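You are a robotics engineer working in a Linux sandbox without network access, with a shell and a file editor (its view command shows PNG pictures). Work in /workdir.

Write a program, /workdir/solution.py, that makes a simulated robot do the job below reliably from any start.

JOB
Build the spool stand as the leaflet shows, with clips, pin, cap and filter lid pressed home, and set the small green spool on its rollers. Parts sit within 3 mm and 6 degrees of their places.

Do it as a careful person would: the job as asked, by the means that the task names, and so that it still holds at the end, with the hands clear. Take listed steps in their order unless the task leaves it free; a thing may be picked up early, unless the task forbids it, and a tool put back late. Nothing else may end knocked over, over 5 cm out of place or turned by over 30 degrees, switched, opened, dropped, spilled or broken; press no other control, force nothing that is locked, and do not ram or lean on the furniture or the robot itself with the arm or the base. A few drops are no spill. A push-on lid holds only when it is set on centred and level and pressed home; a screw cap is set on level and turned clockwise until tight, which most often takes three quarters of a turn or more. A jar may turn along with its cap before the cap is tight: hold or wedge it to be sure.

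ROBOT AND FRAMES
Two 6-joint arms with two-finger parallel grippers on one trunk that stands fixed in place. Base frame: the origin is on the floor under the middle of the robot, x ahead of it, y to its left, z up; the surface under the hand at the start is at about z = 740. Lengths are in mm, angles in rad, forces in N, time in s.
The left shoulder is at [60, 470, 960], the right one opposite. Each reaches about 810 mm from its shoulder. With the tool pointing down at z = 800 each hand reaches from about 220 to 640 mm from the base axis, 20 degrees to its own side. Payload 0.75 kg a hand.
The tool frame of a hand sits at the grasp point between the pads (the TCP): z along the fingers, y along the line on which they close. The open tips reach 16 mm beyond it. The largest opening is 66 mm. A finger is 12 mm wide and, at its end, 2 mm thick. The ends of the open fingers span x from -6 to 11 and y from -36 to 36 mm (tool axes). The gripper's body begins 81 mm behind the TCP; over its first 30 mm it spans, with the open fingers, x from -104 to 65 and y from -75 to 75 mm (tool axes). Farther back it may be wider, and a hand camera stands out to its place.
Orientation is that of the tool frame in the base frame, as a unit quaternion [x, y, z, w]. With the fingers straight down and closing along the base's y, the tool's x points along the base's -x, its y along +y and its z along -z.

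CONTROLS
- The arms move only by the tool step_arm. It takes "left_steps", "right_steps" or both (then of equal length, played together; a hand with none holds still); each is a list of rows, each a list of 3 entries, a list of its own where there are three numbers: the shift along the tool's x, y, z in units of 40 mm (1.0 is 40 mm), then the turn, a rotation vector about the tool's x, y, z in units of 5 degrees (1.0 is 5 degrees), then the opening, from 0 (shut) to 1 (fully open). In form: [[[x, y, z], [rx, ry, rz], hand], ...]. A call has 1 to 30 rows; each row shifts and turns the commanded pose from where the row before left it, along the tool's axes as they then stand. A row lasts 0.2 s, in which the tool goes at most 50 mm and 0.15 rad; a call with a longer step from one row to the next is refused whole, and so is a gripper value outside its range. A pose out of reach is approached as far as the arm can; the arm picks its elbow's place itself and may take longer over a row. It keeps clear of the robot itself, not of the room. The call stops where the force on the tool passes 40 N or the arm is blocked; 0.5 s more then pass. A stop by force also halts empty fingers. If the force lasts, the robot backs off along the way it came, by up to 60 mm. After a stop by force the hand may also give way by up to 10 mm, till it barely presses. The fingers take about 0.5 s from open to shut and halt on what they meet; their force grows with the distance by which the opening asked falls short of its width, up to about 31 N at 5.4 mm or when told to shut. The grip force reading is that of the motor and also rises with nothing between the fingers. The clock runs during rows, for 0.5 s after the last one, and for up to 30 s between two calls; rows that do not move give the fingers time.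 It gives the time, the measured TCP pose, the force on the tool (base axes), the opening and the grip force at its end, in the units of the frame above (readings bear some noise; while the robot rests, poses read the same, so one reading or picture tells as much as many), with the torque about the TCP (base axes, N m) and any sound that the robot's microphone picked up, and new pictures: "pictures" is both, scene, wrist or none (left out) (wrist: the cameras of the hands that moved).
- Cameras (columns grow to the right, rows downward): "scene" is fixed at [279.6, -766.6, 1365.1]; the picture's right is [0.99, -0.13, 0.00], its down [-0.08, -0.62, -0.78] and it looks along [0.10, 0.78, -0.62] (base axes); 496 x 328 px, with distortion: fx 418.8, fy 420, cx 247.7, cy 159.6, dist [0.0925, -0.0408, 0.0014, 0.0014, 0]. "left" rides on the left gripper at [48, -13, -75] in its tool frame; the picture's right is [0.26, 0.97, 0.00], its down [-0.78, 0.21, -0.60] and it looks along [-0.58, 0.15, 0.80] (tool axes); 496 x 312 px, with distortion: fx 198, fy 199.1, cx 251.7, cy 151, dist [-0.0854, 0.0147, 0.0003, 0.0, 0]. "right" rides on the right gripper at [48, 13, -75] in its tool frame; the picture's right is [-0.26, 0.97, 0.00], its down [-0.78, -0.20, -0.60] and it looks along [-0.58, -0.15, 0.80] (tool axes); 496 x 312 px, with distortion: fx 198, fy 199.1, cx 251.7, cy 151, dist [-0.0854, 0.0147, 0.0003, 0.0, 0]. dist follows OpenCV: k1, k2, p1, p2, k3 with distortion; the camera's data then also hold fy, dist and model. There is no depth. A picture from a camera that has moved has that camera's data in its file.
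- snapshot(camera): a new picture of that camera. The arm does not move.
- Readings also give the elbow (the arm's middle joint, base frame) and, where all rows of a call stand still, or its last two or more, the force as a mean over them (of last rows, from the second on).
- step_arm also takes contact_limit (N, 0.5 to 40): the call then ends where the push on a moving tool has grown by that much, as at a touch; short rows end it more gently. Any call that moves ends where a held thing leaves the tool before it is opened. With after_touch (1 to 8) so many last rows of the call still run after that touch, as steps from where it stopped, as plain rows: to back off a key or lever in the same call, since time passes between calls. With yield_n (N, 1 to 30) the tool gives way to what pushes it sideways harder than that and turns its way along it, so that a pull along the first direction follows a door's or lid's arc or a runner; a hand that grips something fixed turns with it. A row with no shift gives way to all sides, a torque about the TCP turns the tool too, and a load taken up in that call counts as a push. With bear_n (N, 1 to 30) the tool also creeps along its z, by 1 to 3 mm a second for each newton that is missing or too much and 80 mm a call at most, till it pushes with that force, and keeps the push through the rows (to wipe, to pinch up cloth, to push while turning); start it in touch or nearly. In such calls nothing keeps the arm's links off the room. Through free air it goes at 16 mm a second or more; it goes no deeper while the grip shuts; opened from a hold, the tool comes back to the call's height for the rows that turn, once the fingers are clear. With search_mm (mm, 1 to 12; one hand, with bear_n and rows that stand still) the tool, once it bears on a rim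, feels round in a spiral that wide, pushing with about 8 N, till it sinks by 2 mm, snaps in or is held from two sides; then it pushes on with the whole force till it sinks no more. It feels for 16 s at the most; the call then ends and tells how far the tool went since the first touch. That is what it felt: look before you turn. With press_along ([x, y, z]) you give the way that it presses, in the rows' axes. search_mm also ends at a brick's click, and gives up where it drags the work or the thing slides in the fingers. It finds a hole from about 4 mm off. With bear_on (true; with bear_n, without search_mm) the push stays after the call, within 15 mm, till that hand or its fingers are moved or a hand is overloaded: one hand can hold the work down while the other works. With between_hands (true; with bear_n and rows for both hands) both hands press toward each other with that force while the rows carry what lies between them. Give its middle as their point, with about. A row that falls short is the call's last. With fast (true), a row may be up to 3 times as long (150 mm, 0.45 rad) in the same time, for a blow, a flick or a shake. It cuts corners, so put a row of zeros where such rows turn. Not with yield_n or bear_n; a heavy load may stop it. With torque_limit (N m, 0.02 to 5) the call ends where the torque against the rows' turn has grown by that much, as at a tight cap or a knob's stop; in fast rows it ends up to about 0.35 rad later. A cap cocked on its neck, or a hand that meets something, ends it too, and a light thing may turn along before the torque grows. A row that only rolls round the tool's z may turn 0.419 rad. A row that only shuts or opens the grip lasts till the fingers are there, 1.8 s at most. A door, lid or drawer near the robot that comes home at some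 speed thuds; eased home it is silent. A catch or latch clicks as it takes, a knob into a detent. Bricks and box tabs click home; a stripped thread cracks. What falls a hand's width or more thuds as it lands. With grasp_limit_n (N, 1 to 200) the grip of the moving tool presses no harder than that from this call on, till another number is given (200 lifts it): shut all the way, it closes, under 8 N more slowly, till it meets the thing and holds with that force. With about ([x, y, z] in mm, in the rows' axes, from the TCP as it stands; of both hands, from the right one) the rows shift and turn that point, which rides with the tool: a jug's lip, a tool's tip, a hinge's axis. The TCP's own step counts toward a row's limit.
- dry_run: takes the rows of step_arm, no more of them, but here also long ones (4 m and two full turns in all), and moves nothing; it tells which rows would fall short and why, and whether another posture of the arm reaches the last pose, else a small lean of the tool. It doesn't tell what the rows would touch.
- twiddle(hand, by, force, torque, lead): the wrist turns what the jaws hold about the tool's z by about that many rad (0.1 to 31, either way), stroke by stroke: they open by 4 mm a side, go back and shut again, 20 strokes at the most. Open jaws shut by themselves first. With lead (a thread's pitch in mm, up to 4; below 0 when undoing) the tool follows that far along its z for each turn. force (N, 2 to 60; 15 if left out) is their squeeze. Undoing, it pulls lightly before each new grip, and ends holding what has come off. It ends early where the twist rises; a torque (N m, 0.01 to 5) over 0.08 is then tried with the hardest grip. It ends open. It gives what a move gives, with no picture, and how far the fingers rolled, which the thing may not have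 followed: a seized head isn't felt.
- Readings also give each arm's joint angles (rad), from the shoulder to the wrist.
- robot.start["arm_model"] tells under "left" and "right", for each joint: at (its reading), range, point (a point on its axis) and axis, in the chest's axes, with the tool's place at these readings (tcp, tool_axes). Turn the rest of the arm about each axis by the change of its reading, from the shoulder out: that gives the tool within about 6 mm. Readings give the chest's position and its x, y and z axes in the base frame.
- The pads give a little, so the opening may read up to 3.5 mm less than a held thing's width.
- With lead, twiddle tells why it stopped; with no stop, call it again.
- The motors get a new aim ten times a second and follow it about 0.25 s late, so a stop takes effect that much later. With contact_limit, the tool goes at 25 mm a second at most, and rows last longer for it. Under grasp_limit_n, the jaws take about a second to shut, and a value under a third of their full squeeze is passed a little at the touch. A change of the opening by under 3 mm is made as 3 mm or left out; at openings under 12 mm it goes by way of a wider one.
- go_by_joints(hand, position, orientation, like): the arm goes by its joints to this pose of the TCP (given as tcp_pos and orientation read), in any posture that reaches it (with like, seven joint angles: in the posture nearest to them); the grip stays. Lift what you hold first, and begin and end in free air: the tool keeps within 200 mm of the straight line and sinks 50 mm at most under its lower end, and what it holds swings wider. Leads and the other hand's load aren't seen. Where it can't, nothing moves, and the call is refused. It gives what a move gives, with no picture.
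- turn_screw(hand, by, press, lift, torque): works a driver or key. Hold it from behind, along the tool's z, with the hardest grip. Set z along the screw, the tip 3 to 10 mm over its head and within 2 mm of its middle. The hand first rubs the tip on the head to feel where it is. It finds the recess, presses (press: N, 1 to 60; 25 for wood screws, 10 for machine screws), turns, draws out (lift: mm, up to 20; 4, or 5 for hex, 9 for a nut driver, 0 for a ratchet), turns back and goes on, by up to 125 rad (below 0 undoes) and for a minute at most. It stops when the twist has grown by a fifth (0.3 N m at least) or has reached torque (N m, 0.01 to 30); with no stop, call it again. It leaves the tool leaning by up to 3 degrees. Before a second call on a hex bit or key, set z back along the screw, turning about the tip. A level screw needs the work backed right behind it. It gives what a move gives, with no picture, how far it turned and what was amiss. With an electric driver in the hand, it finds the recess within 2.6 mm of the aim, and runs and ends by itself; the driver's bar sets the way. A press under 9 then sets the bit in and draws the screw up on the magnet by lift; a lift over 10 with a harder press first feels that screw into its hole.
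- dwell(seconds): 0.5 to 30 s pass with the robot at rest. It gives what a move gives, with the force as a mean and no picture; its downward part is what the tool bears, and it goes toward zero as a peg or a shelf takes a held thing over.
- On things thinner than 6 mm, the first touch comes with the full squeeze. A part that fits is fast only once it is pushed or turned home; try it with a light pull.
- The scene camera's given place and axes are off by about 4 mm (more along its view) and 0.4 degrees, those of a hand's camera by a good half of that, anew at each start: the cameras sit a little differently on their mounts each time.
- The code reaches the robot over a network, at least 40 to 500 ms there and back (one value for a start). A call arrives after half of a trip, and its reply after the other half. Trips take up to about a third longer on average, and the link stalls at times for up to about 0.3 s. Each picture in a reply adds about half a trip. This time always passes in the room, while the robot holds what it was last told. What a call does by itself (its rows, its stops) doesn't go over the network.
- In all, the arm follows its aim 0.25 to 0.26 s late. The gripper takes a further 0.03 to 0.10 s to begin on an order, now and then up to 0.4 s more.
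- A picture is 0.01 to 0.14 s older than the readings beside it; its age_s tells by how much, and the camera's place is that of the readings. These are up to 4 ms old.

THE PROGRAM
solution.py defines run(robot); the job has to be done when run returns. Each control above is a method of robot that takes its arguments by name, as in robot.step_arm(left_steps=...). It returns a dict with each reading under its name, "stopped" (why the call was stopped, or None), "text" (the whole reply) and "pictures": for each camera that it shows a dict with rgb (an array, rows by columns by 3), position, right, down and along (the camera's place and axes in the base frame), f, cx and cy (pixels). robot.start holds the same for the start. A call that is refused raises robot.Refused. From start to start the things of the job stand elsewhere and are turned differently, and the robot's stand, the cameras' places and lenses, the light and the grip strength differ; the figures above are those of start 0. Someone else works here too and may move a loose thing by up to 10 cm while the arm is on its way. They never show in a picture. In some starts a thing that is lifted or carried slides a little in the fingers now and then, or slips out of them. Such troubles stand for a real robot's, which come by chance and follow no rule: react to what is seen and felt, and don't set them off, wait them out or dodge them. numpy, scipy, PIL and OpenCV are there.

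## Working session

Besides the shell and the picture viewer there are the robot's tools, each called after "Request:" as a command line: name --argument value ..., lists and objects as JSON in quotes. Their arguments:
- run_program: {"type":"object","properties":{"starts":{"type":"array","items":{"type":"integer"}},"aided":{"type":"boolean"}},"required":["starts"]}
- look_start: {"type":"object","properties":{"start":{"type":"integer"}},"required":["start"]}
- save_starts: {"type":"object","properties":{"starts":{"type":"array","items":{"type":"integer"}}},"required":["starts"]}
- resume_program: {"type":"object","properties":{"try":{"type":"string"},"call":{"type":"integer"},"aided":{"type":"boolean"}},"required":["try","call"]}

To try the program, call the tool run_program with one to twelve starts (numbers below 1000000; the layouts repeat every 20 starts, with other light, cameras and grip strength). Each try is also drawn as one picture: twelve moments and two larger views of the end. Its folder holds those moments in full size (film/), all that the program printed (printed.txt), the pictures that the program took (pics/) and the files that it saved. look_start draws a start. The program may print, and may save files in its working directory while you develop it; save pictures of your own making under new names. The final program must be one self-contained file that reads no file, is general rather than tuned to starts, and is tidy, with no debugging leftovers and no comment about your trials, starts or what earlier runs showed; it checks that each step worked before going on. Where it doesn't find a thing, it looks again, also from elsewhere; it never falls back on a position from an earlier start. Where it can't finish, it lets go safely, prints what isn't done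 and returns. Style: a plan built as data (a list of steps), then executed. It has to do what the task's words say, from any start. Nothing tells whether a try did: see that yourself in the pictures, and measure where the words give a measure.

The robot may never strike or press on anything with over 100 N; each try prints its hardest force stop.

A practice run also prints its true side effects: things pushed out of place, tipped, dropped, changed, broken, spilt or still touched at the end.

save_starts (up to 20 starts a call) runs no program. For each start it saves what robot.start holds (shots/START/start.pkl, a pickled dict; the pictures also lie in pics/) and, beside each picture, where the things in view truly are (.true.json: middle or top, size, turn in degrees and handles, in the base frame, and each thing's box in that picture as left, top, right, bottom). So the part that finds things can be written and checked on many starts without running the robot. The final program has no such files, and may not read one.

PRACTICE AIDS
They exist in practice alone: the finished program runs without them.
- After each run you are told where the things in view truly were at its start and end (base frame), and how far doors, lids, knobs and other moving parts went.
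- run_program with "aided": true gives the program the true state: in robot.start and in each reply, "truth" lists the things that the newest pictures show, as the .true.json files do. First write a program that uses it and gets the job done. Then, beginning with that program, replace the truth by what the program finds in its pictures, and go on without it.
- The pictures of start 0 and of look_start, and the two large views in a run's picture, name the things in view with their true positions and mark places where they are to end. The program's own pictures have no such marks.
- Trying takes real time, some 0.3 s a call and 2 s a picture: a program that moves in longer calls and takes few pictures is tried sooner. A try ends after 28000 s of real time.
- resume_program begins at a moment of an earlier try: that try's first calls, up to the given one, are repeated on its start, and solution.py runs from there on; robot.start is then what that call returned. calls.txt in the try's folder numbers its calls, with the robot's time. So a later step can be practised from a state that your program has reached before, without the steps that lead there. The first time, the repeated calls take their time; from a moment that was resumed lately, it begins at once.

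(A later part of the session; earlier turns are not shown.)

Request:
run_program --starts '[424,425,426,427,428,429,430,431,432,433,434,435]'

```text
start 424: the program ran to its end; ended at 685 s after 298 calls; force stops 0; side effects: none; picture: runs/046_start424/film.png
truly, at the start (base frame, mm): spool stand base middle [482.0, -9.0, 750.0], turned 106.0 degrees; side cheek middle [381.0, 361.0, 770.0], turned -93.0 degrees; spool roller middle [396.0, 271.0, 758.0], turned -93.0 degrees; side cheek middle [441.0, 358.0, 770.0], turned -93.0 degrees; spool roller middle [393.0, 216.0, 758.0], turned -93.0 degrees; filter pot middle [456.0, -255.0, 761.0], turned -98.0 degrees; filter wad middle [446.0, -325.0, 759.0], turned -98.0 degrees; guide pulley middle [520.0, -335.0, 751.0], turned -98.0 degrees; small green spool middle [523.0, 299.0, 814.0], turned -93.0 degrees; axle clip middle [383.0, -239.0, 756.0], turned -98.0 degrees; axle clip middle [375.0, -294.0, 756.0], turned -98.0 degrees; axle clip middle [367.0, -348.0, 756.0], turned -98.0 degrees; axle clip middle [359.0, -403.0, 756.0], turned -98.0 degrees; filter lid middle [435.0, -399.0, 752.0], turned -98.0 degrees; pulley pin middle [530.0, -266.0, 764.0], turned -98.0 degrees; pin cap middle [509.0, -410.0, 751.0], turned -98.0 degrees
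truly, at the end (base frame, mm): spool stand base middle [366.0, -50.0, 750.0], turned -97.0 degrees; side cheek middle [338.0, 1.0, 772.0], turned -97.0 degrees; side cheek middle [405.0, -7.0, 772.0], turned -97.0 degrees; spool roller middle [368.0, -41.0, 780.0], turned -96.0 degrees; filter pot middle [359.0, -101.0, 763.0], turned -88.0 degrees; guide pulley middle [354.0, -150.0, 767.0], turned -54.0 degrees; small green spool middle [372.0, -3.0, 851.0], turned -97.0 degrees; axle clip middle [342.0, 38.0, 798.0], turned -98.0 degrees; axle clip middle [401.0, -45.0, 798.0], turned -97.0 degrees; axle clip middle [333.0, -37.0, 798.0], turned -99.0 degrees; filter lid middle [359.0, -101.0, 782.0], turned -63.0 degrees; pin cap middle [354.0, -151.0, 783.0], turned -56.0 degrees; spool stand fittings tray middle [449.0, -335.0, 748.0], turned -98.0 degrees; spool stand parts tray middle [463.0, 301.0, 746.0], turned -93.0 degrees

start 425: the program ran to its end; ended at 616 s after 301 calls; force stops 0; side effects: none; picture: runs/046_start425/film.png
truly, at the start (base frame, mm): spool stand base middle [409.0, 137.0, 750.0], turned -95.0 degrees; side cheek middle [311.0, 520.0, 770.0], turned -86.0 degrees; spool roller middle [337.0, 433.0, 758.0], turned -86.0 degrees; side cheek middle [371.0, 524.0, 770.0], turned -86.0 degrees; spool roller middle [341.0, 378.0, 758.0], turned -86.0 degrees; filter pot middle [420.0, -88.0, 761.0], turned -87.0 degrees; filter wad middle [424.0, -158.0, 759.0], turned -87.0 degrees; guide pulley middle [499.0, -154.0, 751.0], turned -87.0 degrees; small green spool middle [459.0, 476.0, 814.0], turned -86.0 degrees; axle clip middle [345.0, -87.0, 756.0], turned -87.0 degrees; axle clip middle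 [348.0, -142.0, 756.0], turned -87.0 degrees; axle clip middle [351.0, -197.0, 756.0], turned -87.0 degrees; axle clip middle [353.0, -252.0, 756.0], turned -87.0 degrees; filter lid middle [428.0, -233.0, 752.0], turned -87.0 degrees; pulley pin middle [495.0, -84.0, 764.0], turned -87.0 degrees; pin cap middle [502.0, -229.0, 751.0], turned -87.0 degrees
truly, at the end (base frame, mm): spool stand base middle [369.0, 22.0, 750.0], turned -7.0 degrees; side cheek middle [317.0, -6.0, 772.0], turned 173.0 degrees; spool roller middle [283.0, 33.0, 780.0], turned -7.0 degrees; side cheek middle [326.0, 61.0, 772.0], turned 173.0 degrees; filter pot middle [419.0, 15.0, 763.0], turned -77.0 degrees; guide pulley middle [468.0, 10.0, 767.0], turned -100.0 degrees; small green spool middle [322.0, 28.0, 851.0], turned -7.0 degrees; axle clip middle [363.0, 57.0, 798.0], turned -6.0 degrees; axle clip middle [288.0, 66.0, 798.0], turned -7.0 degrees; axle clip middle [355.0, -11.0, 798.0], turned 173.0 degrees; axle clip middle [280.0, -1.0, 798.0], turned 172.0 degrees; filter lid middle [419.0, 15.0, 782.0], turned -75.0 degrees; pin cap middle [468.0, 10.0, 783.0], turned -53.0 degrees; spool stand parts tray middle [400.0, 473.0, 746.0], turned -87.0 degrees; spool stand fittings tray middle [427.0, -169.0, 748.0], turned -88.0 degrees

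start 426: the program ran to its end; ended at 695 s after 303 calls; force stops 0; side effects: none; picture: runs/046_start426/film.png
truly, at the start (base frame, mm): spool stand base middle [450.0, 57.0, 750.0], turned 21.0 degrees; side cheek middle [402.0, 399.0, 770.0], turned -88.0 degrees; spool roller middle [425.0, 311.0, 758.0], turned -88.0 degrees; side cheek middle [461.0, 401.0, 770.0], turned -88.0 degrees; spool roller middle [427.0, 256.0, 758.0], turned -88.0 degrees; filter pot middle [485.0, -136.0, 761.0], turned -96.0 degrees; filter wad middle [478.0, -206.0, 759.0], turned -96.0 degrees; guide pulley middle [553.0, -214.0, 751.0], turned -96.0 degrees; small green spool middle [548.0, 351.0, 814.0], turned -88.0 degrees; axle clip middle [411.0, -123.0, 756.0], turned -96.0 degrees; axle clip middle [406.0, -178.0, 756.0], turned -96.0 degrees; axle clip middle [400.0, -233.0, 756.0], turned -96.0 degrees; axle clip middle [394.0, -288.0, 756.0], turned -96.0 degrees; filter lid middle [470.0, -280.0, 752.0], turned -96.0 degrees; pulley pin middle [560.0, -144.0, 764.0], turned -96.0 degrees; pin cap middle [545.0, -288.0, 751.0], turned -96.0 degrees
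truly, at the end (base frame, mm): spool stand base middle [423.0, -6.0, 750.0], turned -14.0 degrees; side cheek middle [368.0, -27.0, 772.0], turned 166.0 degrees; spool roller middle [339.0, 15.0, 780.0], turned -14.0 degrees; spool roller middle [414.0, -4.0, 780.0], turned 166.0 degrees; filter pot middle [472.0, -19.0, 763.0], turned -67.0 degrees; guide pulley middle [520.0, -31.0, 767.0], turned -85.0 degrees; small green spool middle [377.0, 6.0, 851.0], turned -14.0 degrees; axle clip middle [405.0, -37.0, 798.0], turned 165.0 degrees; axle clip middle [331.0, -18.0, 798.0], turned 166.0 degrees; filter lid middle [472.0, -19.0, 782.0], turned -65.0 degrees; pin cap middle [520.0, -31.0, 783.0], turned -66.0 degrees; spool stand parts tray middle [487.0, 345.0, 746.0], turned -88.0 degrees; spool stand fittings tray middle [480.0, -218.0, 748.0], turned -96.0 degrees

start 427: the program ran to its end; ended at 710 s after 304 calls; force stops 0; side effects: none; picture: runs/046_start427/film.png
truly, at the start (base frame, mm): spool stand base middle [428.0, -7.0, 750.0], turned 112.0 degrees; side cheek middle [311.0, 330.0, 770.0], turned -78.0 degrees; spool roller middle [349.0, 247.0, 758.0], turned -78.0 degrees; side cheek middle [369.0, 342.0, 770.0], turned -78.0 degrees; spool roller middle [361.0, 193.0, 758.0], turned -78.0 degrees; filter pot middle [410.0, -217.0, 761.0], turned -83.0 degrees; filter wad middle [419.0, -287.0, 759.0], turned -83.0 degrees; guide pulley middle [494.0, -277.0, 751.0], turned -83.0 degrees; small green spool middle [464.0, 308.0, 814.0], turned -78.0 degrees; axle clip middle [335.0, -222.0, 756.0], turned -83.0 degrees; axle clip middle [342.0, -277.0, 756.0], turned -83.0 degrees; axle clip middle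 [350.0, -331.0, 756.0], turned -83.0 degrees; axle clip middle [357.0, -386.0, 756.0], turned -83.0 degrees; filter lid middle [429.0, -361.0, 752.0], turned -83.0 degrees; pulley pin middle [485.0, -208.0, 764.0], turned -83.0 degrees; pin cap middle [504.0, -351.0, 751.0], turned -83.0 degrees
truly, at the end (base frame, mm): spool stand base middle [383.0, -28.0, 750.0], turned -15.0 degrees; side cheek middle [328.0, -48.0, 772.0], turned 165.0 degrees; spool roller middle [374.0, -26.0, 780.0], turned 165.0 degrees; filter pot middle [432.0, -42.0, 763.0], turned -64.0 degrees; guide pulley middle [481.0, -54.0, 767.0], turned 64.0 degrees; small green spool middle [337.0, -15.0, 851.0], turned -15.0 degrees; axle clip middle [365.0, -58.0, 798.0], turned 165.0 degrees; axle clip middle [291.0, -38.0, 798.0], turned 164.0 degrees; filter lid middle [432.0, -42.0, 782.0], turned -42.0 degrees; pin cap middle [480.0, -54.0, 783.0], turned -59.0 degrees; spool stand fittings tray middle [423.0, -297.0, 748.0], turned -82.0 degrees; spool stand parts tray middle [405.0, 294.0, 746.0], turned -78.0 degrees

start 428: the program ran to its end; ended at 789 s after 350 calls; force stops 0; side effects: none; picture: runs/046_start428/film.png
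truly, at the start (base frame, mm): spool stand base middle [447.0, 13.0, 750.0], turned 153.0 degrees; side cheek middle [361.0, 335.0, 770.0], turned -80.0 degrees; spool roller middle [396.0, 251.0, 758.0], turned -80.0 degrees; side cheek middle [420.0, 346.0, 770.0], turned -80.0 degrees; spool roller middle [406.0, 197.0, 758.0], turned -80.0 degrees; filter pot middle [433.0, -193.0, 761.0], turned -82.0 degrees; filter wad middle [442.0, -263.0, 759.0], turned -82.0 degrees; guide pulley middle [517.0, -253.0, 751.0], turned -82.0 degrees; small green spool middle [513.0, 309.0, 814.0], turned -80.0 degrees; axle clip middle [358.0, -198.0, 756.0], turned -82.0 degrees; axle clip middle [365.0, -253.0, 756.0], turned -82.0 degrees; axle clip middle [373.0, -307.0, 756.0], turned -82.0 degrees; axle clip middle [380.0, -362.0, 756.0], turned -82.0 degrees; filter lid middle [452.0, -337.0, 752.0], turned -82.0 degrees; pin cap middle [527.0, -327.0, 751.0], turned -82.0 degrees; spool stand fittings tray middle [449.0, -272.0, 748.0], turned -82.0 degrees
truly, at the end (base frame, mm): spool stand base middle [408.0, -17.0, 750.0], turned -34.0 degrees; side cheek middle [349.0, -19.0, 772.0], turned -34.0 degrees; spool roller middle [337.0, 32.0, 780.0], turned -34.0 degrees; side cheek middle [388.0, 38.0, 772.0], turned 146.0 degrees; spool roller middle [400.0, -13.0, 780.0], turned 146.0 degrees; filter pot middle [451.0, -46.0, 763.0], turned -73.0 degrees; guide pulley middle [491.0, -74.0, 767.0], turned 44.0 degrees; small green spool middle [370.0, 11.0, 851.0], turned -34.0 degrees; axle clip middle [318.0, 3.0, 798.0], turned -35.0 degrees; axle clip middle [381.0, -40.0, 798.0], turned 146.0 degrees; axle clip middle [357.0, 59.0, 798.0], turned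 -36.0 degrees; filter lid middle [451.0, -46.0, 782.0], turned -48.0 degrees; pin cap middle [491.0, -74.0, 783.0], turned -35.0 degrees; spool stand parts tray middle [454.0, 298.0, 746.0], turned -80.0 degrees; spool stand fittings tray middle [447.0, -274.0, 748.0], turned -83.0 degrees

start 429: the program ran to its end; ended at 632 s after 302 calls; force stops 0; side effects: none; picture: runs/046_start429/film.png
truly, at the start (base frame, mm): spool stand base middle [422.0, 25.0, 750.0], turned 23.0 degrees; side cheek middle [312.0, 371.0, 770.0], turned -88.0 degrees; spool roller middle [334.0, 282.0, 758.0], turned -88.0 degrees; side cheek middle [372.0, 372.0, 770.0], turned -88.0 degrees; spool roller middle [336.0, 227.0, 758.0], turned -88.0 degrees; filter pot middle [395.0, -167.0, 761.0], turned -92.0 degrees; filter wad middle [393.0, -237.0, 759.0], turned -92.0 degrees; guide pulley middle [468.0, -239.0, 751.0], turned -92.0 degrees; small green spool middle [458.0, 321.0, 814.0], turned -88.0 degrees; axle clip middle [320.0, -159.0, 756.0], turned -92.0 degrees; axle clip middle [318.0, -214.0, 756.0], turned -92.0 degrees; axle clip middle [317.0, -269.0, 756.0], turned -92.0 degrees; axle clip middle [315.0, -324.0, 756.0], turned -92.0 degrees; filter lid middle [390.0, -312.0, 752.0], turned -92.0 degrees; pulley pin middle [470.0, -169.0, 764.0], turned -92.0 degrees; pin cap middle [465.0, -314.0, 751.0], turned -92.0 degrees
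truly, at the end (base frame, mm): spool stand base middle [379.0, -18.0, 750.0], turned -24.0 degrees; side cheek middle [322.0, -30.0, 772.0], turned -24.0 degrees; spool roller middle [370.0, -16.0, 780.0], turned 156.0 degrees; filter pot middle [427.0, -39.0, 763.0], turned -73.0 degrees; guide pulley middle [471.0, -59.0, 767.0], turned -94.0 degrees; small green spool middle [336.0, 2.0, 851.0], turned -24.0 degrees; axle clip middle [357.0, -46.0, 798.0], turned 156.0 degrees; axle clip middle [287.0, -15.0, 798.0], turned 156.0 degrees; filter lid middle [427.0, -39.0, 782.0], turned -68.0 degrees; pin cap middle [471.0, -59.0, 783.0], turned -74.0 degrees; spool stand parts tray middle [399.0, 320.0, 746.0], turned -89.0 degrees; spool stand fittings tray middle [396.0, -248.0, 748.0], turned -92.0 degrees

start 430: the program ran to its end; ended at 665 s after 312 calls; force stops 0; side effects: none; picture: runs/046_start430/film.png
truly, at the start (base frame, mm): spool stand base middle [416.0, 19.0, 750.0], turned 26.0 degrees; side cheek middle [348.0, 370.0, 770.0], turned -95.0 degrees; spool roller middle [359.0, 280.0, 758.0], turned -95.0 degrees; side cheek middle [407.0, 364.0, 770.0], turned -95.0 degrees; spool roller middle [354.0, 225.0, 758.0], turned -95.0 degrees; filter pot middle [394.0, -228.0, 761.0], turned -77.0 degrees; filter wad middle [410.0, -296.0, 759.0], turned -77.0 degrees; guide pulley middle [483.0, -279.0, 751.0], turned -77.0 degrees; small green spool middle [487.0, 303.0, 814.0], turned -95.0 degrees; axle clip middle [320.0, -240.0, 756.0], turned -77.0 degrees; axle clip middle [333.0, -294.0, 756.0], turned -77.0 degrees; axle clip middle [345.0, -347.0, 756.0], turned -77.0 degrees; axle clip middle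 [358.0, -401.0, 756.0], turned -77.0 degrees; filter lid middle [428.0, -369.0, 752.0], turned -77.0 degrees; pulley pin middle [467.0, -211.0, 764.0], turned -77.0 degrees; pin cap middle [501.0, -352.0, 751.0], turned -77.0 degrees
truly, at the end (base frame, mm): spool stand base middle [364.0, -34.0, 750.0], turned -35.0 degrees; side cheek middle [306.0, -34.0, 772.0], turned -35.0 degrees; spool roller middle [357.0, -29.0, 780.0], turned 145.0 degrees; filter pot middle [407.0, -63.0, 763.0], turned -58.0 degrees; guide pulley middle [447.0, -92.0, 767.0], turned -88.0 degrees; small green spool middle [326.0, -7.0, 851.0], turned -35.0 degrees; axle clip middle [275.0, -13.0, 798.0], turned -34.0 degrees; axle clip middle [337.0, -56.0, 798.0], turned 145.0 degrees; filter lid middle [407.0, -63.0, 782.0], turned -57.0 degrees; pin cap middle [446.0, -92.0, 783.0], turned -50.0 degrees; spool stand fittings tray middle [416.0, -305.0, 748.0], turned -77.0 degrees; spool stand parts tray middle [427.0, 307.0, 746.0], turned -95.0 degrees

start 431: the program ran to its end; ended at 668 s after 314 calls; force stops 0; side effects: none; picture: runs/046_start431/film.png
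truly, at the start (base frame, mm): spool stand base middle [473.0, 44.0, 750.0], turned -91.0 degrees; side cheek middle [366.0, 410.0, 770.0], turned -95.0 degrees; spool roller middle [378.0, 320.0, 758.0], turned -95.0 degrees; side cheek middle [425.0, 405.0, 770.0], turned -95.0 degrees; spool roller middle [374.0, 265.0, 758.0], turned -95.0 degrees; filter pot middle [446.0, -149.0, 761.0], turned -87.0 degrees; filter wad middle [450.0, -219.0, 759.0], turned -87.0 degrees; guide pulley middle [525.0, -215.0, 751.0], turned -87.0 degrees; small green spool middle [506.0, 345.0, 814.0], turned -95.0 degrees; axle clip middle [371.0, -148.0, 756.0], turned -87.0 degrees; axle clip middle [374.0, -203.0, 756.0], turned -87.0 degrees; axle clip middle [377.0, -258.0, 756.0], turned -87.0 degrees; axle clip middle [380.0, -313.0, 756.0], turned -87.0 degrees; filter lid middle [454.0, -294.0, 752.0], turned -87.0 degrees; pulley pin middle [521.0, -145.0, 764.0], turned -87.0 degrees; pin cap middle [529.0, -290.0, 751.0], turned -87.0 degrees
truly, at the end (base frame, mm): spool stand base middle [421.0, 6.0, 750.0], turned -32.0 degrees; side cheek middle [363.0, 2.0, 772.0], turned -32.0 degrees; spool roller middle [413.0, 10.0, 780.0], turned 148.0 degrees; filter pot middle [464.0, -22.0, 763.0], turned -76.0 degrees; guide pulley middle [507.0, -48.0, 767.0], turned -37.0 degrees; small green spool middle [382.0, 32.0, 851.0], turned -32.0 degrees; axle clip middle [396.0, -18.0, 798.0], turned 148.0 degrees; axle clip middle [331.0, 22.0, 798.0], turned -32.0 degrees; filter lid middle [464.0, -22.0, 782.0], turned -66.0 degrees; pin cap middle [507.0, -47.0, 783.0], turned -72.0 degrees; spool stand parts tray middle [446.0, 348.0, 746.0], turned -95.0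 degrees; spool stand fittings tray middle [454.0, -230.0, 748.0], turned -86.0 degrees

start 432: the program ran to its end; ended at 624 s after 292 calls; force stops 0; side effects: none; picture: runs/046_start432/film.png
truly, at the start (base frame, mm): spool stand base middle [341.0, -16.0, 750.0], turned -98.0 degrees; side cheek middle [348.0, 395.0, 770.0], turned -103.0 degrees; spool roller middle [347.0, 304.0, 758.0], turned -103.0 degrees; side cheek middle [406.0, 382.0, 770.0], turned -103.0 degrees; spool roller middle [335.0, 251.0, 758.0], turned -103.0 degrees; filter pot middle [424.0, -245.0, 761.0], turned -105.0 degrees; filter wad middle [406.0, -312.0, 759.0], turned -105.0 degrees; guide pulley middle [478.0, -332.0, 751.0], turned -105.0 degrees; small green spool middle [477.0, 311.0, 814.0], turned -103.0 degrees; axle clip middle [353.0, -220.0, 756.0], turned -105.0 degrees; axle clip middle [339.0, -273.0, 756.0], turned -105.0 degrees; axle clip middle [324.0, -327.0, 756.0], turned -105.0 degrees; axle clip middle [310.0, -380.0, 756.0], turned -105.0 degrees; filter lid middle [387.0, -385.0, 752.0], turned -105.0 degrees; pin cap middle [459.0, -404.0, 751.0], turned -105.0 degrees; spool stand fittings tray middle [408.0, -323.0, 748.0], turned -105.0 degrees
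truly, at the end (base frame, mm): spool stand base middle [376.0, -27.0, 750.0], turned -39.0 degrees; side cheek middle [318.0, -24.0, 772.0], turned -39.0 degrees; spool roller middle [369.0, -22.0, 780.0], turned 141.0 degrees; filter pot middle [416.0, -59.0, 763.0], turned -99.0 degrees; guide pulley middle [454.0, -91.0, 767.0], turned -125.0 degrees; small green spool middle [339.0, 2.0, 851.0], turned -39.0 degrees; axle clip middle [288.0, 0.0, 798.0], turned -39.0 degrees; axle clip middle [348.0, -48.0, 798.0], turned -40.0 degrees; filter lid middle [416.0, -59.0, 782.0], turned -87.0 degrees; pin cap middle [454.0, -91.0, 783.0], turned -64.0 degrees; spool stand fittings tray middle [407.0, -325.0, 748.0], turned -105.0 degrees; spool stand parts tray middle [419.0, 323.0, 746.0], turned -103.0 degrees

start 433: the program ran to its end; ended at 824 s after 383 calls; force stops 0; side effects: none; picture: runs/046_start433/film.png
truly, at the start (base frame, mm): spool stand base middle [405.0, -4.0, 750.0], turned -166.0 degrees; side cheek middle [320.0, 395.0, 770.0], turned -94.0 degrees; spool roller middle [333.0, 305.0, 758.0], turned -94.0 degrees; side cheek middle [380.0, 391.0, 770.0], turned -94.0 degrees; spool roller middle [329.0, 250.0, 758.0], turned -94.0 degrees; filter pot middle [420.0, -166.0, 761.0], turned -94.0 degrees; filter wad middle [415.0, -236.0, 759.0], turned -94.0 degrees; guide pulley middle [490.0, -242.0, 751.0], turned -94.0 degrees; small green spool middle [460.0, 331.0, 814.0], turned -94.0 degrees; axle clip middle [346.0, -156.0, 756.0], turned -94.0 degrees; axle clip middle [342.0, -211.0, 756.0], turned -94.0 degrees; axle clip middle [338.0, -266.0, 756.0], turned -94.0 degrees; axle clip middle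 [334.0, -320.0, 756.0], turned -94.0 degrees; filter lid middle [409.0, -311.0, 752.0], turned -94.0 degrees; pulley pin middle [495.0, -172.0, 764.0], turned -94.0 degrees; pin cap middle [484.0, -317.0, 751.0], turned -94.0 degrees
truly, at the end (base frame, mm): spool stand base middle [386.0, -13.0, 750.0], turned -32.0 degrees; side cheek middle [327.0, -16.0, 772.0], turned -32.0 degrees; spool roller middle [313.0, 33.0, 780.0], turned -32.0 degrees; filter pot middle [430.0, -40.0, 763.0], turned -84.0 degrees; guide pulley middle [471.0, -66.0, 767.0], turned -105.0 degrees; small green spool middle [344.0, 11.0, 851.0], turned -32.0 degrees; axle clip middle [295.0, 4.0, 798.0], turned -31.0 degrees; axle clip middle [359.0, -37.0, 798.0], turned 147.0 degrees; filter lid middle [430.0, -40.0, 782.0], turned -59.0 degrees; pin cap middle [471.0, -66.0, 783.0], turned -66.0 degrees; spool stand parts tray middle [401.0, 334.0, 746.0], turned -94.0 degrees; spool stand fittings tray middle [420.0, -247.0, 748.0], turned -94.0 degrees

start 434: the program ran to its end; ended at 620 s after 291 calls; force stops 0; side effects: none; picture: runs/046_start434/film.png
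truly, at the start (base frame, mm): spool stand base middle [344.0, 90.0, 750.0], turned 96.0 degrees; side cheek middle [329.0, 452.0, 770.0], turned -89.0 degrees; spool roller middle [351.0, 364.0, 758.0], turned -89.0 degrees; side cheek middle [389.0, 454.0, 770.0], turned -89.0 degrees; spool roller middle [352.0, 309.0, 758.0], turned -89.0 degrees; filter pot middle [400.0, -157.0, 761.0], turned -87.0 degrees; filter wad middle [404.0, -227.0, 759.0], turned -87.0 degrees; guide pulley middle [479.0, -222.0, 751.0], turned -87.0 degrees; small green spool middle [475.0, 402.0, 814.0], turned -89.0 degrees; axle clip middle [325.0, -156.0, 756.0], turned -87.0 degrees; axle clip middle [328.0, -211.0, 756.0], turned -87.0 degrees; axle clip middle [332.0, -266.0, 756.0], turned -87.0 degrees; axle clip middle [335.0, -321.0, 756.0], turned -87.0 degrees; filter lid middle [409.0, -302.0, 752.0], turned -87.0 degrees; pulley pin middle [475.0, -152.0, 764.0], turned -87.0 degrees; pin cap middle [484.0, -297.0, 751.0], turned -87.0 degrees
truly, at the end (base frame, mm): spool stand base middle [359.0, -25.0, 750.0], turned -12.0 degrees; side cheek middle [305.0, -48.0, 772.0], turned -12.0 degrees; spool roller middle [349.0, -23.0, 780.0], turned 168.0 degrees; filter pot middle [409.0, -37.0, 763.0], turned -74.0 degrees; guide pulley middle [457.0, -47.0, 767.0], turned -97.0 degrees; small green spool middle [312.0, -13.0, 851.0], turned -12.0 degrees; axle clip middle [342.0, -56.0, 798.0], turned 168.0 degrees; axle clip middle [268.0, -40.0, 798.0], turned 167.0 degrees; filter lid middle [409.0, -37.0, 782.0], turned -58.0 degrees; pin cap middle [457.0, -47.0, 783.0], turned -61.0 degrees; spool stand parts tray middle [414.0, 400.0, 746.0], turned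 -89.0 degrees; spool stand fittings tray middle [409.0, -238.0, 748.0], turned -86.0 degrees; spool stand leaflet middle [704.0, 216.0, 873.0], turned -76.0 degrees

start 435: the program ran to its end; ended at 652 s after 335 calls; force stops 0; side effects: none; picture: runs/046_start435/film.png
truly, at the start (base frame, mm): spool stand base middle [466.0, 52.0, 750.0], turned -74.0 degrees; side cheek middle [360.0, 396.0, 770.0], turned -95.0 degrees; spool roller middle [373.0, 305.0, 758.0], turned -95.0 degrees; side cheek middle [420.0, 391.0, 770.0], turned -95.0 degrees; spool roller middle [368.0, 251.0, 758.0], turned -95.0 degrees; filter pot middle [479.0, -203.0, 761.0], turned -106.0 degrees; filter wad middle [459.0, -270.0, 759.0], turned -106.0 degrees; guide pulley middle [531.0, -291.0, 751.0], turned -106.0 degrees; small green spool middle [500.0, 330.0, 814.0], turned -95.0 degrees; axle clip middle [408.0, -177.0, 756.0], turned -106.0 degrees; axle clip middle [393.0, -230.0, 756.0], turned -106.0 degrees; axle clip middle [378.0, -283.0, 756.0], turned -106.0 degrees; axle clip middle [362.0, -336.0, 756.0], turned -106.0 degrees; filter lid middle [439.0, -342.0, 752.0], turned -106.0 degrees; pulley pin middle [551.0, -223.0, 764.0], turned -106.0 degrees; pin cap middle [511.0, -363.0, 751.0], turned -106.0 degrees
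truly, at the end (base frame, mm): spool stand base middle [424.0, -26.0, 750.0], turned -36.0 degrees; side cheek middle [365.0, -25.0, 772.0], turned -36.0 degrees; side cheek middle [406.0, 29.0, 772.0], turned -36.0 degrees; spool roller middle [416.0, -21.0, 780.0], turned 143.0 degrees; filter pot middle [466.0, -57.0, 763.0], turned -85.0 degrees; guide pulley middle [504.0, -86.0, 767.0], turned 20.0 degrees; small green spool middle [385.0, 2.0, 851.0], turned -37.0 degrees; axle clip middle [335.0, -3.0, 798.0], turned -37.0 degrees; axle clip middle [396.0, -48.0, 798.0], turned 143.0 degrees; filter lid middle [466.0, -57.0, 782.0], turned -80.0 degrees; pin cap middle [504.0, -86.0, 783.0], turned -70.0 degrees; spool stand parts tray middle [441.0, 335.0, 746.0], turned -95.0 degrees; spool stand fittings tray middle [461.0, -292.0, 748.0], turned -106.0 degrees
```

```bash
cd /workdir && cat > tmp/s.sh <<'EOF'
#!/bin/bash
python3 /workdir/tmp/sum.py $1 | grep -vE '^\s*$|things' | sed -E 's/\([lr][0-9]+,[0-9]+\/[0-9]+\*?\)//g; s/\?0//g; s/ [0-9]+:[a-z]+\.(t{1,5}|t{1,3}p{1,4}|tsp{0,2}(Tp{1,3})?) / /g; s/ [0-9]+:[a-z]+\.(t{1,5}|t{1,3}p{1,4}|tsp{0,2}(Tp{1,3})?)( |$)/ /g' | cut -c1-300
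EOF
chmod +x tmp/s.sh; tmp/s.sh 046
```

```text
## 046_start424
   78:roller.t.tt.tttttt 136:clip.t.ttpp 197:wad.ttt 261:cap.ttpp 
## 046_start425
   31:cheek.tt.ttt 50:cheek.ttt.<-4,1,-5>ttt 88:roller.tt.tttt 148:clip.ttppp 178:wadA..ttt 211:pin.ttppTpppp 242:pulley.ts.ts 
## 046_start426
   30:cheek.t.ttt 47:cheek.<-12,11,-15> 
   ! 55 reseat inf -> 11
  .<-15,12,-18>ttt 109:clip.ttppp 165:wad..ttt 221:pulley.ts.ts 
   !spool on the rollers, attempt 1: the part sits off its middle
   282:spool.<-3,-4,-0>tt
## 046_start427
   34:cheek.t.t.tttt 55:cheek.tt.t.tt.tt.ttt 116:clip.tpppp.ttpppp 155:clip.t.ttpppp 189:filter 
   !191 spot True
   !filter pot in its hole, attempt 1: the part is not as it was
   193:filter.t.tt 256:pulley.ttt 
## 046_start428
   50:cheek.ttt.ttt 74:cheek.ttt.ttt.ttt 100:roller.t.tttt 166:clip.1ttpp 225:lid.tsp 267:pulley.ts.ts 
   !spool on the rollers, attempt 1: the part sits off its middle
   
## 046_start429
   34:cheek.t.ttt 85:roller.ttt.<2,-2,-10>.<2,-2,-10>tttt 123:clip 
   !clip over an axle, attempt 1: the part is not as it was
   154:clip.ttt.tttppp 221:pin.tspp 256:cap.tppTpp 
## 046_start430
   50:cheek.tt.tttt 114:clip.ttppp 146:clip.ttt.ttt.tt.ttpppp 180:filter.<-0,4,-1>tt 192:wad.<-2,5,3>ttt 206:lid.ts.ts 227:pin.ts.<6,-1,13>.<6,-1,13>tsppTpp 291:spool.tt
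## 046_start431
   35:cheek.t.ttt 85:roller.t.tttt 152:clip.ttpp 166:filter.t.tt 211:pin.ts.<-6,-1,-13>tt 
   !pin in its hole, attempt 1: the place cannot be reached with the part held like this
   286:spool.ttt
## 046_start432
   39:cheek.tt.ttt.ttt.ttt 84:roller.tt.tttt 118:clip.tt.ttppp 185:filter.tt 210:lid.ts.tpp 272:spool.tt
## 046_start433
   68:roller.ttt.<1,-1,-18> 
   ! 79 reseat inf -> 22
  .<1,-1,-18>t.<1,0,-18>tttt 122:clip.tpppp.tpppp.ttpppp.tppp 191:filter.<1,4,-2>tt 265:pulley.ttt 
   !spool on the rollers, attempt 1: the part sits off its middle
   
   !spool on the rollers, attempt 2: the part sits off its middle
   
   !spool on the rollers, attempt 3: the part sits off its middle
   
## 046_start434
   86:roller.tttt 136:clip.tt.ttpp 170:filter.t.tt 244:pulley.ttt 
## 046_start435
   36:cheek.ttt.ttt 57:cheek.tt.<5,-1,6>ttt 92:roller.ttt.ttttt 113:clip.ttpppp.<-10,-1,-20>t 
   !clip over an axle, attempt 1: the place cannot be reached with the part held like this
   172:clip.tttpppp.<4,-1,8>ttp 225:wadS.ttt 254:pin.ttt.tspp 311:spool.tt
```

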